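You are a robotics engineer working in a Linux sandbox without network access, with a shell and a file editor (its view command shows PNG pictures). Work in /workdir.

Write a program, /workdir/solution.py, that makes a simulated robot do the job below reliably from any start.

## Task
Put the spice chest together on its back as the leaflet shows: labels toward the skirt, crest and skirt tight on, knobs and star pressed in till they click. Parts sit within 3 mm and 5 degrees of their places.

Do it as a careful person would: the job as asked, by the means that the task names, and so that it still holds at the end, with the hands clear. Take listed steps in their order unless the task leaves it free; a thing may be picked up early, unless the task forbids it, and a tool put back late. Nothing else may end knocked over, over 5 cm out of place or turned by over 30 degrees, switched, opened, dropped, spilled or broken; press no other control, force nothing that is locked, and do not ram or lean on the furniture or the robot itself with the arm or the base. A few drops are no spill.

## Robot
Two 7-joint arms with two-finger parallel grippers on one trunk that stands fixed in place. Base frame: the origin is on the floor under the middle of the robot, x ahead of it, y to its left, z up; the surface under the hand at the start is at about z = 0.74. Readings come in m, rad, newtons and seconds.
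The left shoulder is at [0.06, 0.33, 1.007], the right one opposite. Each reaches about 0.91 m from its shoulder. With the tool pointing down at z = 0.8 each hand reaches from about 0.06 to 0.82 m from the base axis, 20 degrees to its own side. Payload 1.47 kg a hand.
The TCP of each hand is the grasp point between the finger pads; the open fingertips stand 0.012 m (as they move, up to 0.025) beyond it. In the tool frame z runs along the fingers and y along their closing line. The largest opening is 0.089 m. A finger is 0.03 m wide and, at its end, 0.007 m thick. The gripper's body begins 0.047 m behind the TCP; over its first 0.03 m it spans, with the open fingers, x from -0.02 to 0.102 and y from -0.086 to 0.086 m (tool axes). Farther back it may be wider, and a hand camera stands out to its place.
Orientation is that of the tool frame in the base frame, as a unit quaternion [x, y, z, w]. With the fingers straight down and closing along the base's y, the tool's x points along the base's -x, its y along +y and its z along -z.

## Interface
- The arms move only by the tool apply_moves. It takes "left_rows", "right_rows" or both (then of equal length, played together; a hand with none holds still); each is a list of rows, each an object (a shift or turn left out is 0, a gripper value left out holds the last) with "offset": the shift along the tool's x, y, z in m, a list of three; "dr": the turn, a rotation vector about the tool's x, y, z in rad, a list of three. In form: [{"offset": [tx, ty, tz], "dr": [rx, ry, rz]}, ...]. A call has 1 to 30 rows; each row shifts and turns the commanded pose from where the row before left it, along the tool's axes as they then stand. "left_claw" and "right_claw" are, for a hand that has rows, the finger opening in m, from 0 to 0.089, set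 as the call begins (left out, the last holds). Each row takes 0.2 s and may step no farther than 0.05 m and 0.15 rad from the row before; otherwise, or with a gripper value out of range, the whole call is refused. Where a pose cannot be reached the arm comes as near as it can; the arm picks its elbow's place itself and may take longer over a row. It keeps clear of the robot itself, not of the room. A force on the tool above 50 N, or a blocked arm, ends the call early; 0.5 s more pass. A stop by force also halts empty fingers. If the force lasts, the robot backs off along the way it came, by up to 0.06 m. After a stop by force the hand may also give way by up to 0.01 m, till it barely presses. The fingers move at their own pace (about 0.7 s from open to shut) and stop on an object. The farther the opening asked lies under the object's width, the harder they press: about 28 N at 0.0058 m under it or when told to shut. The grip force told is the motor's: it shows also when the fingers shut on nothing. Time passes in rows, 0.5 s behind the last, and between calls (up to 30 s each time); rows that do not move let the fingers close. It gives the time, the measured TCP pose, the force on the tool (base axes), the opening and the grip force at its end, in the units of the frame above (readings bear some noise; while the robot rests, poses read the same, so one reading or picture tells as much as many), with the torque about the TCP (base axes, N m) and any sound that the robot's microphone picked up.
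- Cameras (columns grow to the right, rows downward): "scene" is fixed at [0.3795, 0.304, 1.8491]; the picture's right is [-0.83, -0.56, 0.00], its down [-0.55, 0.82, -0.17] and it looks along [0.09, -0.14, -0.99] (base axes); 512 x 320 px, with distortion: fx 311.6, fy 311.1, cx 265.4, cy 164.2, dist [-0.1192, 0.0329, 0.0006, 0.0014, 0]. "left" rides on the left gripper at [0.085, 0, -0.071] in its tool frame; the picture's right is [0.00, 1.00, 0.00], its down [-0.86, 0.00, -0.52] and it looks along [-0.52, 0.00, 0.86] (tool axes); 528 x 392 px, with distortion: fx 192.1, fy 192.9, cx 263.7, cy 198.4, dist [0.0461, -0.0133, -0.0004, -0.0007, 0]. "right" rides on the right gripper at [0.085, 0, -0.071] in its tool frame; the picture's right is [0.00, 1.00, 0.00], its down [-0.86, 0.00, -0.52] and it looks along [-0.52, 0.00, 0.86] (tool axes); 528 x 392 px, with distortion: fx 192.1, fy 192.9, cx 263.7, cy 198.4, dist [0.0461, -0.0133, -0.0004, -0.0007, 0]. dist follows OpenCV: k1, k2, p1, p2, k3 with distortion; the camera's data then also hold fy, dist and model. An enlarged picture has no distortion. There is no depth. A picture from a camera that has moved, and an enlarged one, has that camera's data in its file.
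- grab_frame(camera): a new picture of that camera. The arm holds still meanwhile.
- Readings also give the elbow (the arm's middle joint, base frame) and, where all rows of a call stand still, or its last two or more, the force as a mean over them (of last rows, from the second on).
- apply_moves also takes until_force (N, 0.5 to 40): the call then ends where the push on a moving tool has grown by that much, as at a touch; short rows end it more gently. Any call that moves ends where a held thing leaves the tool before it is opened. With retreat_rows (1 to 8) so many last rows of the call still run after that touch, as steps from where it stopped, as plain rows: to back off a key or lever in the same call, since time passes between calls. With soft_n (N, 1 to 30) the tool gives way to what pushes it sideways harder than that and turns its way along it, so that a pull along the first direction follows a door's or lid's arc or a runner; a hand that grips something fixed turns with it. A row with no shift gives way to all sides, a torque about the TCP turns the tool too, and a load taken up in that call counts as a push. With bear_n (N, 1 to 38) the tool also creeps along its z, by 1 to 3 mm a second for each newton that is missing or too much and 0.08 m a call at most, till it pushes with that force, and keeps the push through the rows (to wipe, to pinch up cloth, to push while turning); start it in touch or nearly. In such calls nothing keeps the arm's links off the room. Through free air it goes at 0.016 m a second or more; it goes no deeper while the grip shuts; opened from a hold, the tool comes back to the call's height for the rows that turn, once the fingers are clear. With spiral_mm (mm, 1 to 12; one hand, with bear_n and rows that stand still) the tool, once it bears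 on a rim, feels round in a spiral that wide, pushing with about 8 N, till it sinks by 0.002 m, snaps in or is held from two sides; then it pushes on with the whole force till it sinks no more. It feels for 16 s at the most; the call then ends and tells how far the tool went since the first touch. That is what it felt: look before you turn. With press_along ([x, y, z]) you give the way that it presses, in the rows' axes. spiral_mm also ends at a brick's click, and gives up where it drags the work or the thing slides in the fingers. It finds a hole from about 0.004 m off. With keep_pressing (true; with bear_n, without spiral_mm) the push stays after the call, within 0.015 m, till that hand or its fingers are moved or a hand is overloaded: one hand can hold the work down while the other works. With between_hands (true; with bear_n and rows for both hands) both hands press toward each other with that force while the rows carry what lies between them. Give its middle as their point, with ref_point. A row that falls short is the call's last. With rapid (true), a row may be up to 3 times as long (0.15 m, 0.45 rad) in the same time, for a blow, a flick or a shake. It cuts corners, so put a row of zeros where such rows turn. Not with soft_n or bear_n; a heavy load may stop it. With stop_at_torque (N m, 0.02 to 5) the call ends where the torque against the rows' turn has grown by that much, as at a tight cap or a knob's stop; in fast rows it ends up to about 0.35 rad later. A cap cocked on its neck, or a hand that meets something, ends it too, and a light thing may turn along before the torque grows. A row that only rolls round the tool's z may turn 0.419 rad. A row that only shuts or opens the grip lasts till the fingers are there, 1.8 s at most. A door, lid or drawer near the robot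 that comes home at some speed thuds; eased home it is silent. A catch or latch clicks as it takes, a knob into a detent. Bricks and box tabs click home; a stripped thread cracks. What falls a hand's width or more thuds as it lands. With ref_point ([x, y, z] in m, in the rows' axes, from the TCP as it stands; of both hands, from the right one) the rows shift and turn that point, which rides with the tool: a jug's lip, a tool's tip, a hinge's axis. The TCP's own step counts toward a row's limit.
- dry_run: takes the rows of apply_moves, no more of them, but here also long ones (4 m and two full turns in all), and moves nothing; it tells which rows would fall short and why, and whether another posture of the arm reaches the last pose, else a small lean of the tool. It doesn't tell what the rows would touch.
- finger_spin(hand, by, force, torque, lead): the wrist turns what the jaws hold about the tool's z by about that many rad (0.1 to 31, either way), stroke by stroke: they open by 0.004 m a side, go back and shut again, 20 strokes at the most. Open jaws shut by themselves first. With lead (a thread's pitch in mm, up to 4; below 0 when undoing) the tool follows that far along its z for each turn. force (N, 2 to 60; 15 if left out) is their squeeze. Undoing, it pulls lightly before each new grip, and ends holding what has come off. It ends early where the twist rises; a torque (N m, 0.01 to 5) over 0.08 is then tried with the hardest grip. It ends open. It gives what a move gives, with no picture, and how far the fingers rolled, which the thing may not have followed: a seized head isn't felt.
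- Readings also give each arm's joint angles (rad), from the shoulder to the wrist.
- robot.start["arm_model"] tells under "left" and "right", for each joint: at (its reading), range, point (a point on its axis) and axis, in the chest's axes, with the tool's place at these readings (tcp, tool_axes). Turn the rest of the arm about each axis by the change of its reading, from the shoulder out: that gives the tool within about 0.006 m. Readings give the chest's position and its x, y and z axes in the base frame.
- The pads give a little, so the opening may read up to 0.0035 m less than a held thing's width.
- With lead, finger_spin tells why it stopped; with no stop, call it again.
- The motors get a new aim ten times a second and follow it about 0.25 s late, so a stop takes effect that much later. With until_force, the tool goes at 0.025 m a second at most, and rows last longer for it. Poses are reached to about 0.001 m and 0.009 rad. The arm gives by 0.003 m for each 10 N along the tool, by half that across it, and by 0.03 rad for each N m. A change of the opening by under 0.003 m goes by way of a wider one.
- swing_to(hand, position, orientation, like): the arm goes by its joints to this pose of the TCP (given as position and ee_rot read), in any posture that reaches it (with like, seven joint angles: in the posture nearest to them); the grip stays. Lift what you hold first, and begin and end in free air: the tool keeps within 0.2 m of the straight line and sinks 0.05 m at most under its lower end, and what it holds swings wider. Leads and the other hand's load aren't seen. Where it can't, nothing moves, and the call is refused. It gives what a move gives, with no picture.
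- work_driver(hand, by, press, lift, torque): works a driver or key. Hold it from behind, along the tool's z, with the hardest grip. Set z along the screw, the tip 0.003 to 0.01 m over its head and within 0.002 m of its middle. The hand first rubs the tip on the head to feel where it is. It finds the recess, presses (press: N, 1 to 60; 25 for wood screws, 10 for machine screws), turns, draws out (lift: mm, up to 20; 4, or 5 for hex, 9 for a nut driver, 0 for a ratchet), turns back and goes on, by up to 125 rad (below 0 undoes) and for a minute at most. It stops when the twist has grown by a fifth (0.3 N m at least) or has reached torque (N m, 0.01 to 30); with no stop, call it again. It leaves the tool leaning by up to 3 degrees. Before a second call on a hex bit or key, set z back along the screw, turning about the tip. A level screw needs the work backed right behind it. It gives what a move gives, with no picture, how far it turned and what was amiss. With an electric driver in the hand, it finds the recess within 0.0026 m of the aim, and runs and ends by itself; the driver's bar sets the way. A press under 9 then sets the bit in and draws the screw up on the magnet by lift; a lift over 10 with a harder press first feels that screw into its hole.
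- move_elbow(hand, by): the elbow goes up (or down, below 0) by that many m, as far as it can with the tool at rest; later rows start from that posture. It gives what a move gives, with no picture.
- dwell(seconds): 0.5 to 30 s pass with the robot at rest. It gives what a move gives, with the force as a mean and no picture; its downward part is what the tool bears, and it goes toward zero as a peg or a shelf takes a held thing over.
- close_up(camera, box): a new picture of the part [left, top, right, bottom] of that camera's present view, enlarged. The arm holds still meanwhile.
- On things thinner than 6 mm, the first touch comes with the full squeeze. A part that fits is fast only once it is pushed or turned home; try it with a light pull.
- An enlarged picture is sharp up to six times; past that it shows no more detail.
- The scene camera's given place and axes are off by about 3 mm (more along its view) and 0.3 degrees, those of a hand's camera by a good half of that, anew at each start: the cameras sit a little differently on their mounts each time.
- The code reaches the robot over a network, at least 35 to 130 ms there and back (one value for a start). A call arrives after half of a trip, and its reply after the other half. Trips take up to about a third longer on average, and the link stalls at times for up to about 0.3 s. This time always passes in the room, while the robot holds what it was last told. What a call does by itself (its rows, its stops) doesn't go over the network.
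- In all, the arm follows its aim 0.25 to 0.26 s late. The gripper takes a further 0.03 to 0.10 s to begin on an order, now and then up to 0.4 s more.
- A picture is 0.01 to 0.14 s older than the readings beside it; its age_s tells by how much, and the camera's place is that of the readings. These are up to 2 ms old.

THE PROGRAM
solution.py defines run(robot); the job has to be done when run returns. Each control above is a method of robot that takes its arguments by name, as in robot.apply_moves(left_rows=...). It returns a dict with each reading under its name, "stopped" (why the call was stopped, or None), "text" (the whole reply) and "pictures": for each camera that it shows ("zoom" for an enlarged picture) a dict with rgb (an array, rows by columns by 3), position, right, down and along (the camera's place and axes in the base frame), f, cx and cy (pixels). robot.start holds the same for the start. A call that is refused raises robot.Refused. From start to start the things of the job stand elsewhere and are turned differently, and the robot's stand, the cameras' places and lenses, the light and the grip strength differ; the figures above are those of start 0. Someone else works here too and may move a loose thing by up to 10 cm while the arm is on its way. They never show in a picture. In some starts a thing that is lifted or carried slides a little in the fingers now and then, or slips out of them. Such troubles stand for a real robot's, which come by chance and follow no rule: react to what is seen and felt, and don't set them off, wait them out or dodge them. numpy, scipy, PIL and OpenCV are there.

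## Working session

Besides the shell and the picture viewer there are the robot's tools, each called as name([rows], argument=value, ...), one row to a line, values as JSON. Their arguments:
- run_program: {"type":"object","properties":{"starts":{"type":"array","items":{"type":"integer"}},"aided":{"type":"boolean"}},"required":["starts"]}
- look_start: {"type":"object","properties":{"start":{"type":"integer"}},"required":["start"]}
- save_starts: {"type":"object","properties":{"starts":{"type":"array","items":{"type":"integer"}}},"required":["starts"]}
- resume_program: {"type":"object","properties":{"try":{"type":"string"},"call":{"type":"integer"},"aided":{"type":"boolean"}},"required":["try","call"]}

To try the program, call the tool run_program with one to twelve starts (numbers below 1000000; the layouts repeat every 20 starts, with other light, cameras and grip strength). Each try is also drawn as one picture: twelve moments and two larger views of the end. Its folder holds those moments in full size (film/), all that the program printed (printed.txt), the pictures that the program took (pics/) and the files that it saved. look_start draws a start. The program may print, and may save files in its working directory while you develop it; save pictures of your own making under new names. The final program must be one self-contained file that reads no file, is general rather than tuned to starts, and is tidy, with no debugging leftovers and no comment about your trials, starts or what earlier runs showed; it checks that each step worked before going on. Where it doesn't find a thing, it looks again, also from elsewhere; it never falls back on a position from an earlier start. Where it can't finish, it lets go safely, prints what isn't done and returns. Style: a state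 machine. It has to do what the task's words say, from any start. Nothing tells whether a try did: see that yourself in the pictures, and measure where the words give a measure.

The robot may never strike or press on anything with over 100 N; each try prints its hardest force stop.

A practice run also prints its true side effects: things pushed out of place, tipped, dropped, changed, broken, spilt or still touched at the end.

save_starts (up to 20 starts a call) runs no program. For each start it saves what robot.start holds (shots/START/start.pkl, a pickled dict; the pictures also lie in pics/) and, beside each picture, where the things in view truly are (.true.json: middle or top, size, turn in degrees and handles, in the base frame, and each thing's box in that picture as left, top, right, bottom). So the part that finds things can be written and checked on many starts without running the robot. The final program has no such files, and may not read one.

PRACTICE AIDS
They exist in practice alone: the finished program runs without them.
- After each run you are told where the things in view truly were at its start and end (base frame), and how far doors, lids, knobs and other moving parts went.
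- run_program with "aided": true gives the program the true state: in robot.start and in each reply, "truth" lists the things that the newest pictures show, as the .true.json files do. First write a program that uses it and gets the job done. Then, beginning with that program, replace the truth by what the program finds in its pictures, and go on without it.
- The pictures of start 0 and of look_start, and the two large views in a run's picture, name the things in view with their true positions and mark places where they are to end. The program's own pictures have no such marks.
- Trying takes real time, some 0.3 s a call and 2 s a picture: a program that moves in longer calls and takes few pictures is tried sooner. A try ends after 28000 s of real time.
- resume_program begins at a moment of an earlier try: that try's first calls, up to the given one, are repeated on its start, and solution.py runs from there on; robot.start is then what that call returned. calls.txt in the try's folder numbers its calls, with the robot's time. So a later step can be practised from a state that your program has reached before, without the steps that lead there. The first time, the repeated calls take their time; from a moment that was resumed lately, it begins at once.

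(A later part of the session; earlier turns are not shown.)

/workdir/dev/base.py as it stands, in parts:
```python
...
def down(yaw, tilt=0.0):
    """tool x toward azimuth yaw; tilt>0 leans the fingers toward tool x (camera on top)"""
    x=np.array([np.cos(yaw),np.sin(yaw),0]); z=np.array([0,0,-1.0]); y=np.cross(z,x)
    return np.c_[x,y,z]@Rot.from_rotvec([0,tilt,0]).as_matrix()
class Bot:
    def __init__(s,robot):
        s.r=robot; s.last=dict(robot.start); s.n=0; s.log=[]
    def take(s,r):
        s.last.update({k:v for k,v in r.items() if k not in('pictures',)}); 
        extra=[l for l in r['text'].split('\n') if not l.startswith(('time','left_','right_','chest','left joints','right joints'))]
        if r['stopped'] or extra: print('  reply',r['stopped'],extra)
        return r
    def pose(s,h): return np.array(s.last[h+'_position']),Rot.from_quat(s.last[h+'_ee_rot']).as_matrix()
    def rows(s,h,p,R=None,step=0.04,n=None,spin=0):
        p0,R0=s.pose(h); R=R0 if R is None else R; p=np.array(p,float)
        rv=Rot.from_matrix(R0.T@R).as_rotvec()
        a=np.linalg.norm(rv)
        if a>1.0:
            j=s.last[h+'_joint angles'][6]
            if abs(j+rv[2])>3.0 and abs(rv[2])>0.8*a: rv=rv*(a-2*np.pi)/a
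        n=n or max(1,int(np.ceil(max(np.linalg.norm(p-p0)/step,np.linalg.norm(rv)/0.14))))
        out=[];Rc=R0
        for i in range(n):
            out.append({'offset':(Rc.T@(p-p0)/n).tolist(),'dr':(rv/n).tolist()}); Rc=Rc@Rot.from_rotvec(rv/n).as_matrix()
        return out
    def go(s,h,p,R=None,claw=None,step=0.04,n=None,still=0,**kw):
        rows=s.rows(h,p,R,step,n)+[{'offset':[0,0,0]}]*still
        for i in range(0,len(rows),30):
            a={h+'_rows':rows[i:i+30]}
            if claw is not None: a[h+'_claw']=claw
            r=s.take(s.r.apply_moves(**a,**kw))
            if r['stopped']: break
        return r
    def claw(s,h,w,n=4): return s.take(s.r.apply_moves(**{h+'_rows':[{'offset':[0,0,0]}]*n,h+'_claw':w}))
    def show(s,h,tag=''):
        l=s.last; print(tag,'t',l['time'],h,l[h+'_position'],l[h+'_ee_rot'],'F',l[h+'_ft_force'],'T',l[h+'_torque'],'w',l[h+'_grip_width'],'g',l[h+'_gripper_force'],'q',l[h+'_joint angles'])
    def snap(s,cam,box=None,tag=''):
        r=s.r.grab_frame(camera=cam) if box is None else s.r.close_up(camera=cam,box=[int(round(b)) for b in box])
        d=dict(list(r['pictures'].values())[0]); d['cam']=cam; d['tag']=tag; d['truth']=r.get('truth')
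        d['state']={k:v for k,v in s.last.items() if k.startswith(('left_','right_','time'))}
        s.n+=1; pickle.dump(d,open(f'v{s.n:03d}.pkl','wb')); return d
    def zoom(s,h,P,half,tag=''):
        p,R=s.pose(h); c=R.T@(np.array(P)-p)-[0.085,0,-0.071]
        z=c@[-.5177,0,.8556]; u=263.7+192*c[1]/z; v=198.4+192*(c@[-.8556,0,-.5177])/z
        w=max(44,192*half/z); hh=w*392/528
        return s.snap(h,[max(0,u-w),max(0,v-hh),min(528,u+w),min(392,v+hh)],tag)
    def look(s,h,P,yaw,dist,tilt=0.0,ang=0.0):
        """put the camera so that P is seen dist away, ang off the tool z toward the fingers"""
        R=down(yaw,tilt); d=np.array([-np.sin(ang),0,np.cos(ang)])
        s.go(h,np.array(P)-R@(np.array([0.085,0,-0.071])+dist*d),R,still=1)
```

run_program(starts=[4], aided=true)

```text
start 4: the program crashed; ended at 20 s after 27 calls; force stops 0; side effects: none; picture: runs/003_start4/film.png
truly, at the start (base frame, m): black spice chest case middle [0.606, 0.148, 0.771], turned -88.0 degrees; long slotted divider middle [0.754, 0.385, 0.776], turned -90.0 degrees; short slotted divider middle [0.666, 0.385, 0.776], turned -90.0 degrees; short slotted divider middle [0.71, 0.385, 0.776], turned -90.0 degrees; red spice drawer middle [0.691, -0.227, 0.774], turned 12.0 degrees; yellow spice drawer middle [0.593, -0.303, 0.774], turned 127.0 degrees; green spice drawer middle [0.462, 0.15, 0.774], turned -165.0 degrees; blue spice drawer middle [0.753, 0.036, 0.774], turned -99.0 degrees; cream spice drawer middle [0.807, -0.202, 0.774], turned -107.0 degrees; brown spice drawer middle [0.752, -0.101, 0.774], turned -14.0 degrees; arched crest board middle [0.577, 0.394, 0.748], turned -96.0 degrees; scalloped skirt board middle [0.485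, 0.376, 0.748], turned -85.0 degrees; wooden drawer knob middle [0.574, -0.098, 0.754], turned -158.0 degrees; wooden drawer knob middle [0.428, -0.298, 0.754], turned -98.0 degrees; wooden drawer knob middle [0.502, -0.043, 0.754], turned 159.0 degrees; wooden drawer knob middle [0.592, -0.018, 0.754], turned 35.0 degrees
truly, at the end (base frame, m): black spice chest case middle [0.606, 0.148, 0.771], turned -88.0 degrees; long slotted divider middle [0.754, 0.385, 0.776], turned -90.0 degrees; short slotted divider middle [0.666, 0.385, 0.776], turned -90.0 degrees; short slotted divider middle [0.71, 0.385, 0.776], turned -90.0 degrees; red spice drawer middle [0.691, -0.227, 0.774], turned 12.0 degrees; yellow spice drawer middle [0.593, -0.303, 0.774], turned 127.0 degrees; green spice drawer middle [0.462, 0.15, 0.774], turned -165.0 degrees; blue spice drawer middle [0.753, 0.036, 0.774], turned -99.0 degrees; cream spice drawer middle [0.807, -0.202, 0.774], turned -107.0 degrees; brown spice drawer middle [0.752, -0.101, 0.774], turned -14.0 degrees; arched crest board middle [0.577, 0.394, 0.748], turned -96.0 degrees; scalloped skirt board middle [0.485, 0.376, 0.748], turned -85.0 degrees; wooden drawer knob middle [0.574, -0.098, 0.754], turned -158.0 degrees; wooden drawer knob middle [0.428, -0.298, 0.754], turned -98.0 degrees; wooden drawer knob middle [0.502, -0.043, 0.754], turned 159.0 degrees; wooden drawer knob middle [0.592, -0.018, 0.754], turned 35.0 degrees
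 12.1 left [0.4655, 0.1453, 0.8878] [-0.002, 0.999, -0.002, 0.051] F [0.3, -0.7, 0.5] T [-0.01, 0.02, 0.0] w 0.089 g 0.1 q [-0.841, 1.674, 1.957, 2.22, -1.518, 1.916, -1.785]
 t 14.6 left [0.6635, 0.3969, 0.8845] [0.0, 1.0, -0.001, -0.002] F [-0.7, -0.3, -0.5] T [0.01, 0.01, 0.0] w 0.089 g 0.0 q [-0.902, 1.599, 1.934, 1.443, -1.644, 1.93, -2.616]
 t 16.0 left [0.5701, 0.3734, 0.8877] [0.002, 1.0, 0.002, 0.002] F [-0.2, 0.3, -1.0] T [0.05, 0.0, 0.02] w 0.089 g 0.1 q [-1.131, 1.682, 1.974, 1.883, -1.56, 1.988, -2.416]
 t 17.6 left [0.6919, 0.3851, 0.8939] [0.003, 1.0, 0.001, -0.001] F [0.2, 0.4, 0.2] T [0.0, 0.02, -0.01] w 0.089 g 0.1 q [-0.785, 1.553, 1.93, 1.281, -1.662, 1.922, -2.663]
  reply None ['left hand out of reach, approached as far as the arm can: row 4 (row 4: joint 7 at its end (1 is at the shoulder); short by 0.002 m and 0.122 rad)']
 t 19.0 left [0.6981, 0.3909, 0.8952] [0.187, 0.982, 0.0, -0.002] F [-0.3, -1.1, -0.1] T [0.04, 0.02, 0.02] w 0.089 g 0.1 q [-0.773, 1.522, 1.895, 1.232, -1.634, 1.897, -3.06]
  reply None ['left hand out of reach, approached as far as the arm can: row 1 (row 1: joint 7 at its end (1 is at the shoulder); short by 0.027 m and 0.105 rad)']
 t 19.8 left [0.6907, 0.3852, 0.8948] [0.2, 0.98, 0.001, -0.002] F [-0.1, 0.3, 0.6] T [-0.03, 0.02, -0.01] w 0.089 g 0.1 q [-0.803, 1.501, 1.862, 1.283, -1.587, 1.873, -3.06]
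Traceback (most recent call last):
  File "solution.py", line 72, in run
    b.look(h,p,D(yaw),0.22,ang=0.6);b.show(h); b.zoom(h,p,0.07,'drawer')
                                               ~~~~~~^^^^^^^^^^^^^^^^^^^
  File "solution.py", line 49, in zoom
    return s.snap(h,[max(0,u-w),max(0,v-hh),min(528,u+w),min(392,v+hh)],tag)
           ~~~~~~^^^^^^^^^^^^^^^^^^^^^^^^^^^^^^^^^^^^^^^^^^^^^^^^^^^^^^^^^^^
  File "solution.py", line 41, in snap
    r=s.r.grab_frame(camera=cam) if box is None else s.r.close_up(camera=cam,box=[int(round(b)) for b in box])
                                                     ~~~~~~~~~~~~^^^^^^^^^^^^^^^^^^^^^^^^^^^^^^^^^^^^^^^^^^^^^
Refused: -44 is not a number from 0 to 528
```

```bash
cd /workdir; ls runs/003_start4; head -20 runs/003_start4/printed.txt; cat runs/003_start4/calls.txt | tr '\n' ';'
```

```text
calls.txt
film
film.png
pics
printed.txt
solution.py
v001.pkl
v002.pkl
v003.pkl
v004.pkl
v005.pkl
v006.pkl
v007.pkl
v008.pkl
v009.pkl
v010.pkl
v011.pkl
v012.pkl
v013.pkl
v014.pkl
/workdir/runs/003_start4 2
 t 2.5 left [0.6518, 0.1471, 0.9287] [0.0, 1.0, 0.0, 0.0] F [0.3, 0.1, 0.3] T [-0.01, 0.01, -0.01] w 0.089 g 0.0 q [0.422, 0.55, -0.166, 1.405, 0.093, 1.194, -2.896]
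  reply None ['left hand out of reach, approached as far as the arm can: row 8 (row 8: joint 7 at its end (1 is at the shoulder); short by 0.008 m and 0.122 rad)']
 t 5.6 left [0.6231, 0.0995, 0.9283] [0.445, 0.896, 0.001, 0.0] F [-0.2, 0.6, -0.1] T [-0.04, 0.01, -0.02] w 0.089 g 0.1 q [-0.405, 1.421, 1.854, 1.377, -1.475, 1.876, -3.054]
  reply None ['left hand out of reach, approached as far as the arm can: row 1 (row 1: joint 7 at its end (1 is at the shoulder); short by 0.007 m and 0.14 rad)']
 t 6.6 left [0.6229, 0.0994, 0.9285] [0.448, 0.894, 0.001, 0.0] F [0.5, 0.0, 0.7] T [0.03, 0.04, 0.02] w 0.089 g 0.0 q [-0.375, 1.506, 1.957, 1.377, -1.583, 1.963, -3.061]
  reply None ['left hand out of reach, approached as far as the arm can: row 1 (row 1: joint 7 at its end (1 is at the shoulder); short by 0.005 m and 0.14 rad)']
 t 8.3 left [0.6232, 0.1002, 0.9284] [0.448, 0.894, 0.002, 0.001] F [0.0, 0.2, 0.3] T [0.02, -0.04, 0.03] w 0.089 g 0.0 q [-0.384, 1.487, 1.934, 1.379, -1.559, 1.944, -3.06]
  reply None ['left hand out of reach, approached as far as the arm can: row 1 (row 1: joint 7 at its end (1 is at the shoulder); short by 0.008 m and 0.14 rad)']
 t 9.2 left [0.623, 0.1002, 0.9282] [0.448, 0.894, 0.001, 0.0] F [-0.6, 0.7, -0.7] T [0.01, -0.01, 0.03] w 0.089 g 0.0 q [-0.384, 1.489, 1.934, 1.379, -1.559, 1.944, -3.06]
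  reply None ['left hand out of reach, approached as far as the arm can: row 1 (row 1: joint 7 at its end (1 is at the shoulder); short by 0.013 m and 0.122 rad)']
 t 12.1 left [0.4655, 0.1453, 0.8878] [-0.002, 0.999, -0.002, 0.051] F [0.3, -0.7, 0.5] T [-0.01, 0.02, 0.0] w 0.089 g 0.1 q [-0.841, 1.674, 1.957, 2.22, -1.518, 1.916, -1.785]
 t 14.6 left [0.6635, 0.3969, 0.8845] [0.0, 1.0, -0.001, -0.002] F [-0.7, -0.3, -0.5] T [0.01, 0.01, 0.0] w 0.089 g 0.0 q [-0.902, 1.599, 1.934, 1.443, -1.644, 1.93, -2.616]
 t 16.0 left [0.5701, 0.3734, 0.8877] [0.002, 1.0, 0.002, 0.002] F [-0.2, 0.3, -1.0] T [0.05, 0.0, 0.02] w 0.089 g 0.1 q [-1.131, 1.682, 1.974, 1.883, -1.56, 1.988, -2.416]
 t 17.6 left [0.6919, 0.3851, 0.8939] [0.003, 1.0, 0.001, -0.001] F [0.2, 0.4, 0.2] T [0.0, 0.02, -0.01] w 0.089 g 0.1 q [-0.785, 1.553, 1.93, 1.281, -1.662, 1.922, -2.663]
  reply None ['left hand out of reach, approached as far as the arm can: row 4 (row 4: joint 7 at its end (1 is at the shoulder); short by 0.002 m and 0.122 rad)']
 t 19.0 left [0.6981, 0.3909, 0.8952] [0.187, 0.982, 0.0, -0.002] F [-0.3, -1.1, -0.1] T [0.04, 0.02, 0.02] w 0.089 g 0.1 q [-0.773, 1.522, 1.895, 1.232, -1.634, 1.897, -3.06]
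  reply None ['left hand out of reach, approached as far as the arm can: row 1 (row 1: joint 7 at its end (1 is at the shoulder); short by 0.027 m and 0.105 rad)']
 t 19.8 left [0.6907, 0.3852, 0.8948] [0.2, 0.98, 0.001, -0.002] F [-0.1, 0.3, 0.6] T [-0.03, 0.02, -0.01] w 0.089 g 0.1 q [-0.803, 1.501, 1.862, 1.283, -1.587, 1.873, -3.06]
Traceback (most recent call last):
1 2.5 s apply_moves;2 2.6 s grab_frame;3 2.6 s close_up;4 5.6 s apply_moves;5 5.7 s grab_frame;6 5.7 s close_up;7 6.6 s apply_moves;8 6.7 s grab_frame;9 6.7 s close_up;10 8.3 s apply_moves;11 8.3 s grab_frame;12 8.4 s close_up;13 9.2 s apply_moves;14 9.2 s close_up;15 10.0 s apply_moves;16 12.1 s apply_moves;17 12.2 s close_up;18 14.6 s apply_moves;19 14.6 s close_up;20 16.0 s apply_moves;21 16.0 s close_up;22 17.6 s apply_moves;23 17.6 s close_up;24 19.0 s apply_moves;25 19.1 s close_up;26 19.8 s apply_moves;
```

View /workdir/runs/003_start4/film.png

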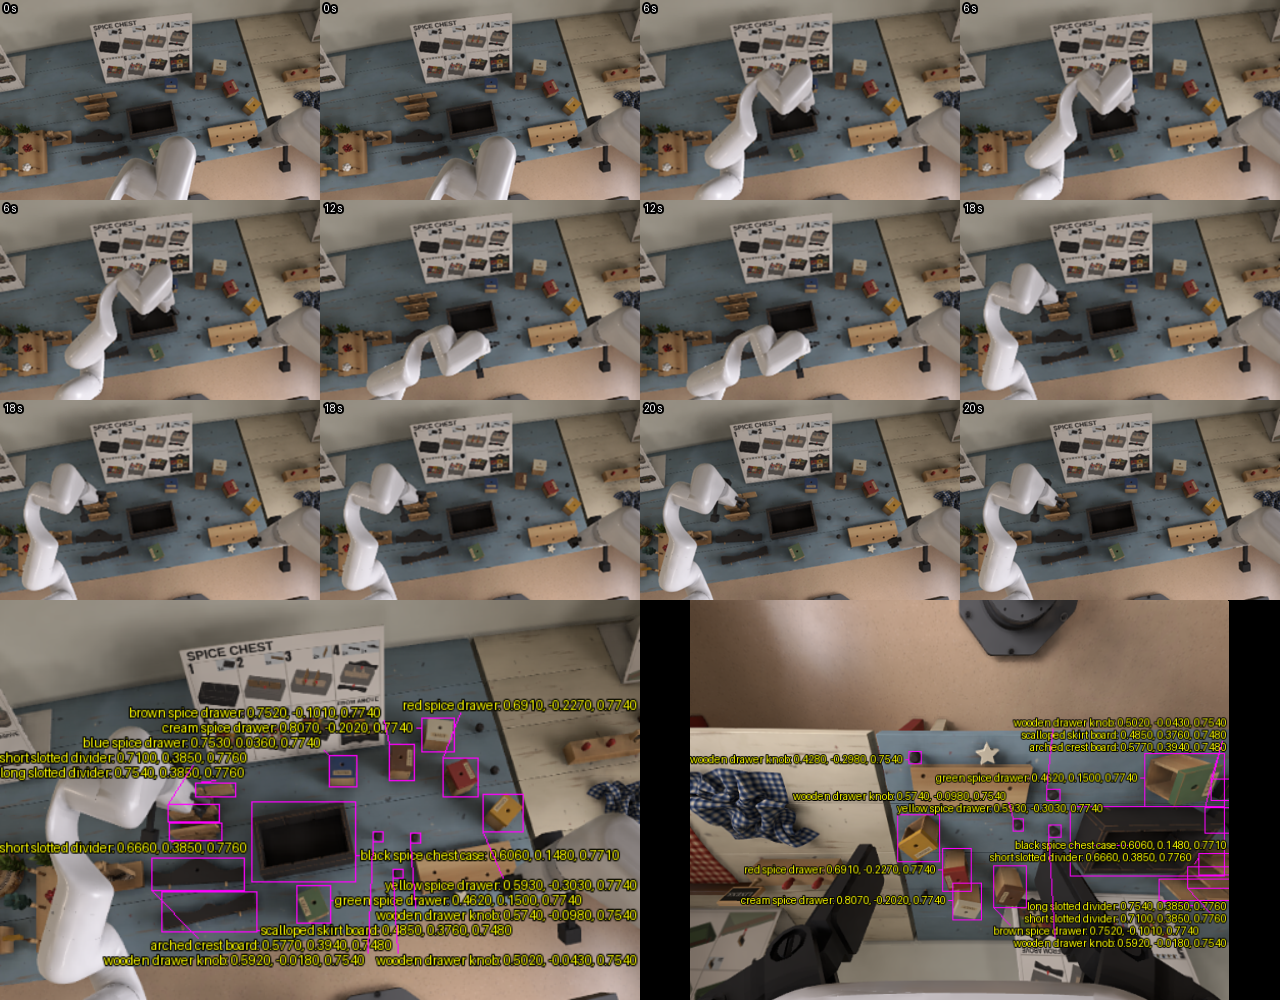

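```bash
cd /workdir; python3 - <<'E'
s=open('dev/base.py').read()
a=s.index("    def rows("); b=s.index("    def go(")
s=s[:a]+'''    def rows(s,h,p,R=None,step=0.04,n=None):
        p0,R0=s.pose(h); R=R0 if R is None else R; p=np.array(p,float)
        s0,y0=split(R0); s1,y1=split(R)
        sh=np.array([0.06,0.33 if h=='left' else -0.33]); az=lambda q: np.arctan2(*(q[:2]-sh)[::-1])
        dy=wrap(y1-y0)
        j=s.last[h+'_joint angles'][6]*(1 if h=='left' else -1)
        if abs(dy)>0.05 or np.linalg.norm(p-p0)>0.05:
            f0=j+wrap(y0-az(p0)-j); f1=f0+dy-(az(p)-az(p0))
            if abs(f1)>np.pi+0.15: dy-=np.sign(f1)*2*np.pi
        n=n or max(1,int(np.ceil(max(np.linalg.norm(p-p0)/step,(abs(dy)+np.linalg.norm(s1-s0))/0.14))))
        out=[];Rc=R0
        for i in range(1,n+1):
            Rn=Rot.from_rotvec(s0+(s1-s0)*i/n).as_matrix()@down(y0+dy*i/n)
            out.append({'offset':(Rc.T@(p-p0)/n).tolist(),'dr':Rot.from_matrix(Rc.T@Rn).as_rotvec().tolist()}); Rc=Rn
        return out
'''+s[b:]
s=s.replace("class Bot:",'''def wrap(a): return (a+np.pi)%(2*np.pi)-np.pi
def split(R):
    z=R[:,2]; ax=np.cross([0,0,-1.],z); n=np.linalg.norm(ax); sw=ax/n*np.arctan2(n,-z[2]) if n>1e-9 else np.zeros(3)
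    x=Rot.from_rotvec(-sw).apply(R[:,0]); return sw,np.arctan2(x[1],x[0])
class Bot:''')
open('dev/base.py','w').write(s)
E
cat > dev/e1.py <<'E'
def run(robot):
    b=Bot(robot); h='left'; D=np.radians
    T={t['name']:t for t in robot.start['truth']}
    for k in ('left','right'):
        b.take(robot.move_elbow(hand=k,by=0.2)); b.show(k)
    c=np.array(T['black spice chest case']['centre']); top=c+[0,0,0.031]
    for yaw in (-170,-90,0,90):
        b.look(h,top,D(yaw),0.2,ang=0.0 if yaw!=-170 else 0.2); b.show(h); b.snap(h,tag='case full'); b.zoom(h,top,0.135,'case')
    b.look(h,c+[0.065,0,-0.02],D(0),0.24,ang=0.6,tilt=-0.1);b.show(h); b.zoom(h,c+[0.065,0,-0.01],0.12,'far side')
    b.look(h,top,D(-90),0.25)
    b.look(h,c+[-0.065,0,-0.02],D(180),0.26,ang=0.6,tilt=-0.1);b.show(h); b.zoom(h,c+[-0.065,0,-0.01],0.12,'near side')
    p=np.array(T['green spice drawer']['centre'])
    for yaw in (180,-90):
        b.look(h,p,D(yaw),0.22,ang=0.6);b.show(h); b.zoom(h,p,0.07,'drawer')
    b.look(h,p+[0,0,0.034],D(-90),0.16,ang=0.);b.show(h); b.zoom(h,p+[0,0,.034],0.05,'drawer')
    p=np.array(T['long slotted divider']['centre'])
    b.look(h,p+[-0.04,0,0],D(-90),0.22,ang=0.5);b.show(h); b.zoom(h,p+[-0.04,0,0],0.10,'div')
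    b.look(h,p+[-0.04,0,0],D(0),0.22,ang=0.5);b.show(h); b.zoom(h,p+[-0.04,0,0],0.12,'div')
    for name in ('arched crest board','scalloped skirt board'):
        p=np.array(T[name]['centre'])+[0,0,0.008]
        b.look(h,p,D(0),0.2);b.show(h); b.zoom(h,p,0.12,name)
        b.look(h,p,D(0),0.2,ang=0.5);b.show(h); b.zoom(h,p,0.12,name)
    h='right'
    p=np.array([0.574,-0.098,0.754])
    b.look(h,p,D(180),0.19,ang=0.55,tilt=-0.2);b.show(h); b.zoom(h,p,0.03,'knob'); b.snap(h)
    p=np.array([0.47,-0.2,0.76])
    b.look(h,p,D(180),0.19,ang=0.);b.show(h); b.zoom(h,p,0.14,'board'); b.snap(h)
    h='left'
    b.go(h,[0.4,0.3,1.1])
    b.go(h,[0.4,0.2,1.1],down(D(180),0))
    for w in (0.089,0.06,0.03,0.0):
        b.claw(h,w); b.show(h); b.snap(h,tag='fingers')
    b.go('right',[0.4,-0.12,1.1],down(D(100),0))
    b.go('right',[0.4,0.05,1.05],down(D(90),D(90))); b.show('right')
    b.go(h,[0.4,0.2,1.1],down(D(-90),0))
    b.go(h,[0.4,0.2,1.1],down(D(90),0))
    for w in (0.089,0.05,0.02,0.0):
        b.claw(h,w); b.zoom('right',[0.4,0.2,1.13],0.1,tag='other hand')
    b.snap('right')
    b.go(h,[0.4,0.2,1.1],down(D(0),0))
    b.zoom('right',[0.4,0.2,1.13],0.1,tag='other hand'); b.snap('right')
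E
cat dev/base.py dev/e1.py > solution.py
```

```text
(no output)
```

run_program(starts=[4], aided=true)

```text
start 4: the program ran to its end; ended at 85 s after 69 calls; force stops 0; side effects: none; picture: runs/004_start4/film.png
truly, at the start (base frame, m): black spice chest case middle [0.606, 0.148, 0.771], turned -88.0 degrees; long slotted divider middle [0.754, 0.385, 0.776], turned -90.0 degrees; short slotted divider middle [0.666, 0.385, 0.776], turned -90.0 degrees; short slotted divider middle [0.71, 0.385, 0.776], turned -90.0 degrees; red spice drawer middle [0.691, -0.227, 0.774], turned 12.0 degrees; yellow spice drawer middle [0.593, -0.303, 0.774], turned 127.0 degrees; green spice drawer middle [0.462, 0.15, 0.774], turned -165.0 degrees; blue spice drawer middle [0.753, 0.036, 0.774], turned -99.0 degrees; cream spice drawer middle [0.807, -0.202, 0.774], turned -107.0 degrees; brown spice drawer middle [0.752, -0.101, 0.774], turned -14.0 degrees; arched crest board middle [0.577, 0.394, 0.748], turned -96.0 degrees; scalloped skirt board middle [0.485, 0.376, 0.748], turned -85.0 degrees; wooden drawer knob middle [0.574, -0.098, 0.754], turned -158.0 degrees; wooden drawer knob middle [0.428, -0.298, 0.754], turned -98.0 degrees; wooden drawer knob middle [0.502, -0.043, 0.754], turned 159.0 degrees; wooden drawer knob middle [0.592, -0.018, 0.754], turned 35.0 degrees
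truly, at the end (base frame, m): black spice chest case middle [0.606, 0.148, 0.771], turned -88.0 degrees; long slotted divider middle [0.754, 0.385, 0.776], turned -90.0 degrees; short slotted divider middle [0.666, 0.385, 0.776], turned -90.0 degrees; short slotted divider middle [0.71, 0.385, 0.776], turned -90.0 degrees; red spice drawer middle [0.691, -0.227, 0.774], turned 12.0 degrees; yellow spice drawer middle [0.593, -0.303, 0.774], turned 127.0 degrees; green spice drawer middle [0.462, 0.15, 0.774], turned -165.0 degrees; blue spice drawer middle [0.753, 0.036, 0.774], turned -99.0 degrees; cream spice drawer middle [0.807, -0.202, 0.774], turned -107.0 degrees; brown spice drawer middle [0.752, -0.101, 0.774], turned -14.0 degrees; arched crest board middle [0.577, 0.394, 0.748], turned -96.0 degrees; scalloped skirt board middle [0.485, 0.376, 0.748], turned -85.0 degrees; wooden drawer knob middle [0.574, -0.098, 0.754], turned -158.0 degrees; wooden drawer knob middle [0.428, -0.298, 0.754], turned -98.0 degrees; wooden drawer knob middle [0.502, -0.043, 0.754], turned 159.0 degrees; wooden drawer knob middle [0.592, -0.018, 0.754], turned 35.0 degrees
3] w 0.089 g 0.1 q [0.311, 0.073, 0.195, 2.213, -0.016, 0.86, -1.052]
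 t 30.5 left [0.4608, 0.2353, 0.8949] [0.708, -0.706, 0.0, 0.0] F [0.4, 0.6, -0.1] T [-0.01, -0.01, 0.04] w 0.089 g 0.0 q [0.173, -0.094, 0.059, 2.367, 0.009, 0.869, -1.342]
 t 32.9 left [0.7147, 0.366, 0.8994] [0.708, -0.706, 0.001, 0.0] F [0.3, -0.2, -0.9] T [0.04, -0.02, -0.03] w 0.089 g 0.1 q [-0.033, 0.714, -0.033, 1.218, 0.026, 1.21, -1.637]
 t 36.2 left [0.736, 0.3831, 0.8999] [1.0, -0.001, 0.001, 0.0] F [0.0, -0.1, 0.5] T [0.0, 0.0, 0.0] w 0.089 g 0.0 q [0.094, 0.846, -0.319, 1.023, 0.246, 1.304, -0.188]
 t 38.5 left [0.491, 0.3955, 0.8844] [1.0, -0.002, 0.002, 0.0] F [0.3, 0.2, 0.3] T [0.01, -0.03, 0.01] w 0.089 g 0.0 q [0.253, -0.003, -0.403, 2.3, -0.002, 0.841, -0.152]
 t 39.9 left [0.5899, 0.3942, 0.8603] [1.0, 0.003, -0.002, 0.001] F [0.4, 0.7, 0.0] T [0.0, 0.0, -0.01] w 0.089 g 0.2 q [0.253, 0.361, -0.408, 1.927, 0.183, 0.892, -0.241]
 t 41.7 left [0.3956, 0.3779, 0.8866] [1.0, -0.001, -0.001, -0.001] F [0.4, 0.0, 0.2] T [-0.02, -0.03, 0.02] w 0.089 g 0.0 q [0.258, -0.356, -0.398, 2.618, -0.18, 0.864, 0.0]
 t 43.1 left [0.4984, 0.3743, 0.8587] [1.0, -0.001, 0.0, 0.0] F [0.2, -0.2, -0.9] T [-0.03, -0.02, 0.02] w 0.089 g 0.1 q [0.318, 0.066, -0.421, 2.307, 0.038, 0.775, -0.131]
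 t 45.5 right [0.5455, -0.0971, 0.8438] [0.0, 0.995, 0.0, 0.099] F [0.2, 0.4, 0.9] T [0.01, 0.01, 0.01] w 0.0888 g 0.0 q [0.389, 0.284, 0.08, 2.115, -0.206, 0.576, -2.513]
 t 47.0 right [0.554, -0.1998, 0.8772] [-0.001, 1.0, 0.001, -0.001] F [-0.6, 0.1, 0.2] T [0.02, -0.04, -0.02] w 0.0888 g 0.1 q [0.183, 0.239, 0.079, 2.012, -0.021, 0.892, -2.871]
 t 55.6 left [0.4012, 0.1975, 1.104] [0.0, 1.0, 0.002, 0.001] F [-0.1, 0.8, -0.2] T [-0.01, -0.01, 0.0] w 0.089 g 0.0 q [1.126, -0.464, -0.569, 2.009, -0.248, 1.532, -2.525]
 t 57.4 left [0.4012, 0.1975, 1.104] [0.0, 1.0, 0.002, 0.001] F [-0.9, 0.1, 0.0] T [-0.02, 0.01, -0.03] w 0.06 g 0.1 q [1.126, -0.464, -0.569, 2.009, -0.248, 1.532, -2.525]
 t 59.2 left [0.4011, 0.1975, 1.104] [0.0, 1.0, 0.002, 0.001] F [-0.5, 0.4, -1.0] T [-0.02, -0.03, -0.02] w 0.0299 g 0.0 q [1.126, -0.464, -0.569, 2.009, -0.248, 1.532, -2.525]
 t 60.8 left [0.4012, 0.1975, 1.104] [0.0, 1.0, 0.002, 0.001] F [0.1, 0.8, -0.1] T [0.03, 0.0, 0.02] w 0.0001 g 22.7 q [1.126, -0.464, -0.569, 2.009, -0.248, 1.532, -2.525]
 t 66.8 right [0.3989, 0.0497, 1.0489] [0.5, 0.502, 0.5, -0.499] F [-0.2, 0.5, 0.9] T [0.0, 0.01, -0.02] w 0.0888 g 0.1 q [0.557, -0.086, -0.122, 2.47, 1.887, 1.269, -2.44]
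```

```bash
cd /workdir; cat runs/004_start4/printed.txt | cut -c1-220
```

```text
  reply None ['left hand out of reach, approached as far as the arm can: row 1']
 t 0.9 left [0.3788, 0.0981, 1.0815] [0.0, 1.0, 0.0, 0.0] F [-0.7, 0.0, -0.1] T [0.01, 0.0, 0.0] w 0.089 g 0.0 q [0.675, -0.284, -0.04, 2.005, -0.012, 1.421, -2.503]
  reply None ['right hand out of reach, approached as far as the arm can: row 1']
 t 2.6 right [0.4061, -0.2219, 1.0257] [0.0, 1.0, 0.0, 0.001] F [0.1, 0.6, -0.2] T [-0.03, 0.02, -0.03] w 0.0888 g 0.1 q [0.307, -0.394, -0.003, 2.26, -0.002, 1.276, -2.838]
 t 5.1 left [0.6519, 0.1547, 0.9286] [-0.086, 0.996, 0.0, 0.0] F [0.4, -0.4, -0.4] T [0.0, 0.03, -0.02] w 0.089 g 0.1 q [0.419, 0.543, -0.176, 1.417, 0.098, 1.19, -2.738]
 t 8.0 left [0.6041, 0.2344, 0.9293] [0.709, -0.705, -0.001, 0.002] F [0.0, 0.7, 0.1] T [0.01, -0.02, 0.03] w 0.089 g 0.1 q [0.555, 0.335, -0.436, 1.754, 0.161, 1.089, -1.503]
 t 11.3 left [0.5218, 0.1484, 0.9298] [1.0, -0.002, 0.004, -0.001] F [-0.7, -0.7, -0.7] T [0.0, 0.02, -0.01] w 0.089 g 0.1 q [0.916, 0.141, -0.564, 2.009, 0.086, 1.011, 0.311]
 t 14.6 left [0.6058, 0.0608, 0.9304] [0.707, 0.707, -0.001, -0.002] F [0.4, 1.3, 0.3] T [0.04, 0.01, -0.02] w 0.089 g 0.0 q [0.967, 0.607, -0.696, 1.449, 0.398, 1.234, 1.796]
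  reply None ['left hand out of reach, approached as far as the arm can: row 12 (row 12: the arm is stretched; short by 0.012 m and 0.105 rad)']
 t 17.6 left [0.7251, 0.1435, 0.8789] [0.998, 0.051, -0.046, -0.001] F [-0.2, -0.2, 0.3] T [-0.01, 0.0, -0.01] w 0.089 g 0.1 q [0.319, 1.23, -0.314, 0.36, 0.316, 1.656, 0.314]
 t 24.5 left [0.4662, 0.1467, 0.8903] [0.002, 0.999, 0.002, 0.052] F [0.3, 0.5, -0.4] T [-0.01, -0.02, 0.02] w 0.089 g 0.0 q [0.29, -0.038, 0.15, 2.346, -0.061, 0.742, -2.662]
 t 25.7 left [0.4226, 0.1518, 0.8839] [0.001, 1.0, -0.001, 0.0] F [-0.1, 0.0, 0.2] T [-0.02, -0.02, 0.01] w 0.089 g 0.0 q [0.304, -0.103, 0.152, 2.412, 0.024, 0.831, -2.707]
 t 28.9 left [0.4613, 0.109, 0.8828] [0.708, -0.706, -0.001, 0.001] F [0.6, 0.2, 0.0] T [-0.01, 0.01, -0.03] w 0.089 g 0.1 q [0.311, 0.073, 0.195, 2.213, -0.016, 0.86, -1.052]
 t 30.5 left [0.4608, 0.2353, 0.8949] [0.708, -0.706, 0.0, 0.0] F [0.4, 0.6, -0.1] T [-0.01, -0.01, 0.04] w 0.089 g 0.0 q [0.173, -0.094, 0.059, 2.367, 0.009, 0.869, -1.342]
 t 32.9 left [0.7147, 0.366, 0.8994] [0.708, -0.706, 0.001, 0.0] F [0.3, -0.2, -0.9] T [0.04, -0.02, -0.03] w 0.089 g 0.1 q [-0.033, 0.714, -0.033, 1.218, 0.026, 1.21, -1.637]
 t 36.2 left [0.736, 0.3831, 0.8999] [1.0, -0.001, 0.001, 0.0] F [0.0, -0.1, 0.5] T [0.0, 0.0, 0.0] w 0.089 g 0.0 q [0.094, 0.846, -0.319, 1.023, 0.246, 1.304, -0.188]
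 t 38.5 left [0.491, 0.3955, 0.8844] [1.0, -0.002, 0.002, 0.0] F [0.3, 0.2, 0.3] T [0.01, -0.03, 0.01] w 0.089 g 0.0 q [0.253, -0.003, -0.403, 2.3, -0.002, 0.841, -0.152]
 t 39.9 left [0.5899, 0.3942, 0.8603] [1.0, 0.003, -0.002, 0.001] F [0.4, 0.7, 0.0] T [0.0, 0.0, -0.01] w 0.089 g 0.2 q [0.253, 0.361, -0.408, 1.927, 0.183, 0.892, -0.241]
 t 41.7 left [0.3956, 0.3779, 0.8866] [1.0, -0.001, -0.001, -0.001] F [0.4, 0.0, 0.2] T [-0.02, -0.03, 0.02] w 0.089 g 0.0 q [0.258, -0.356, -0.398, 2.618, -0.18, 0.864, 0.0]
 t 43.1 left [0.4984, 0.3743, 0.8587] [1.0, -0.001, 0.0, 0.0] F [0.2, -0.2, -0.9] T [-0.03, -0.02, 0.02] w 0.089 g 0.1 q [0.318, 0.066, -0.421, 2.307, 0.038, 0.775, -0.131]
 t 45.5 right [0.5455, -0.0971, 0.8438] [0.0, 0.995, 0.0, 0.099] F [0.2, 0.4, 0.9] T [0.01, 0.01, 0.01] w 0.0888 g 0.0 q [0.389, 0.284, 0.08, 2.115, -0.206, 0.576, -2.513]
 t 47.0 right [0.554, -0.1998, 0.8772] [-0.001, 1.0, 0.001, -0.001] F [-0.6, 0.1, 0.2] T [0.02, -0.04, -0.02] w 0.0888 g 0.1 q [0.183, 0.239, 0.079, 2.012, -0.021, 0.892, -2.871]
 t 55.6 left [0.4012, 0.1975, 1.104] [0.0, 1.0, 0.002, 0.001] F [-0.1, 0.8, -0.2] T [-0.01, -0.01, 0.0] w 0.089 g 0.0 q [1.126, -0.464, -0.569, 2.009, -0.248, 1.532, -2.525]
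 t 57.4 left [0.4012, 0.1975, 1.104] [0.0, 1.0, 0.002, 0.001] F [-0.9, 0.1, 0.0] T [-0.02, 0.01, -0.03] w 0.06 g 0.1 q [1.126, -0.464, -0.569, 2.009, -0.248, 1.532, -2.525]
 t 59.2 left [0.4011, 0.1975, 1.104] [0.0, 1.0, 0.002, 0.001] F [-0.5, 0.4, -1.0] T [-0.02, -0.03, -0.02] w 0.0299 g 0.0 q [1.126, -0.464, -0.569, 2.009, -0.248, 1.532, -2.525]
 t 60.8 left [0.4012, 0.1975, 1.104] [0.0, 1.0, 0.002, 0.001] F [0.1, 0.8, -0.1] T [0.03, 0.0, 0.02] w 0.0001 g 22.7 q [1.126, -0.464, -0.569, 2.009, -0.248, 1.532, -2.525]
 t 66.8 right [0.3989, 0.0497, 1.0489] [0.5, 0.502, 0.5, -0.499] F [-0.2, 0.5, 0.9] T [0.0, 0.01, -0.02] w 0.0888 g 0.1 q [0.557, -0.086, -0.122, 2.47, 1.887, 1.269, -2.44]
```

```bash
cd /workdir; cat > dev/mont.py <<'E'
import sys,pickle,cv2,numpy as np
def load(run,i): return pickle.load(open(f'{run}/v{i:03d}.pkl','rb'))
def mont(ims,cols,out='/tmp/a.png',scale=1.0,gamma=1.0,labels=None):
    H=max(i.shape[0] for i in ims);W=max(i.shape[1] for i in ims);o=[]
    for k,im in enumerate(ims):
        c=np.zeros((H,W,3),np.uint8);c[:im.shape[0],:im.shape[1]]=(255*(im/255.)**gamma).astype(np.uint8)
        c=cv2.resize(c,None,fx=scale,fy=scale,interpolation=cv2.INTER_CUBIC if scale>1 else cv2.INTER_AREA)
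        if labels: cv2.putText(c,str(labels[k]),(4,16),0,0.5,(255,255,0),1)
        o.append(c)
    while len(o)%cols:o.append(o[0]*0)
    cv2.imwrite(out,np.vstack([np.hstack(o[i:i+cols]) for i in range(0,len(o),cols)])[:,:,::-1])
if __name__=='__main__':
    run=sys.argv[1];ids=[int(a) for a in sys.argv[2].split(',')]
    mont([load(run,i)['rgb'] for i in ids],int(sys.argv[3]),sys.argv[6] if len(sys.argv)>6 else '/tmp/a.png',float(sys.argv[4]),float(sys.argv[5]),ids)
E
python3 dev/mont.py runs/004_start4 2,4,6,8,9,10 3 1.0 0.7 /tmp/a.png; python3 dev/mont.py runs/004_start4 11,12,13,14,15,16,17,18,19,20,22,23 3 1.0 0.8 /tmp/b.png;  python3 dev/mont.py runs/004_start4 24,25,27,28,29,30,31,32,33 3 1.0 0.7 /tmp/c.png
```

```text
(no output)
```

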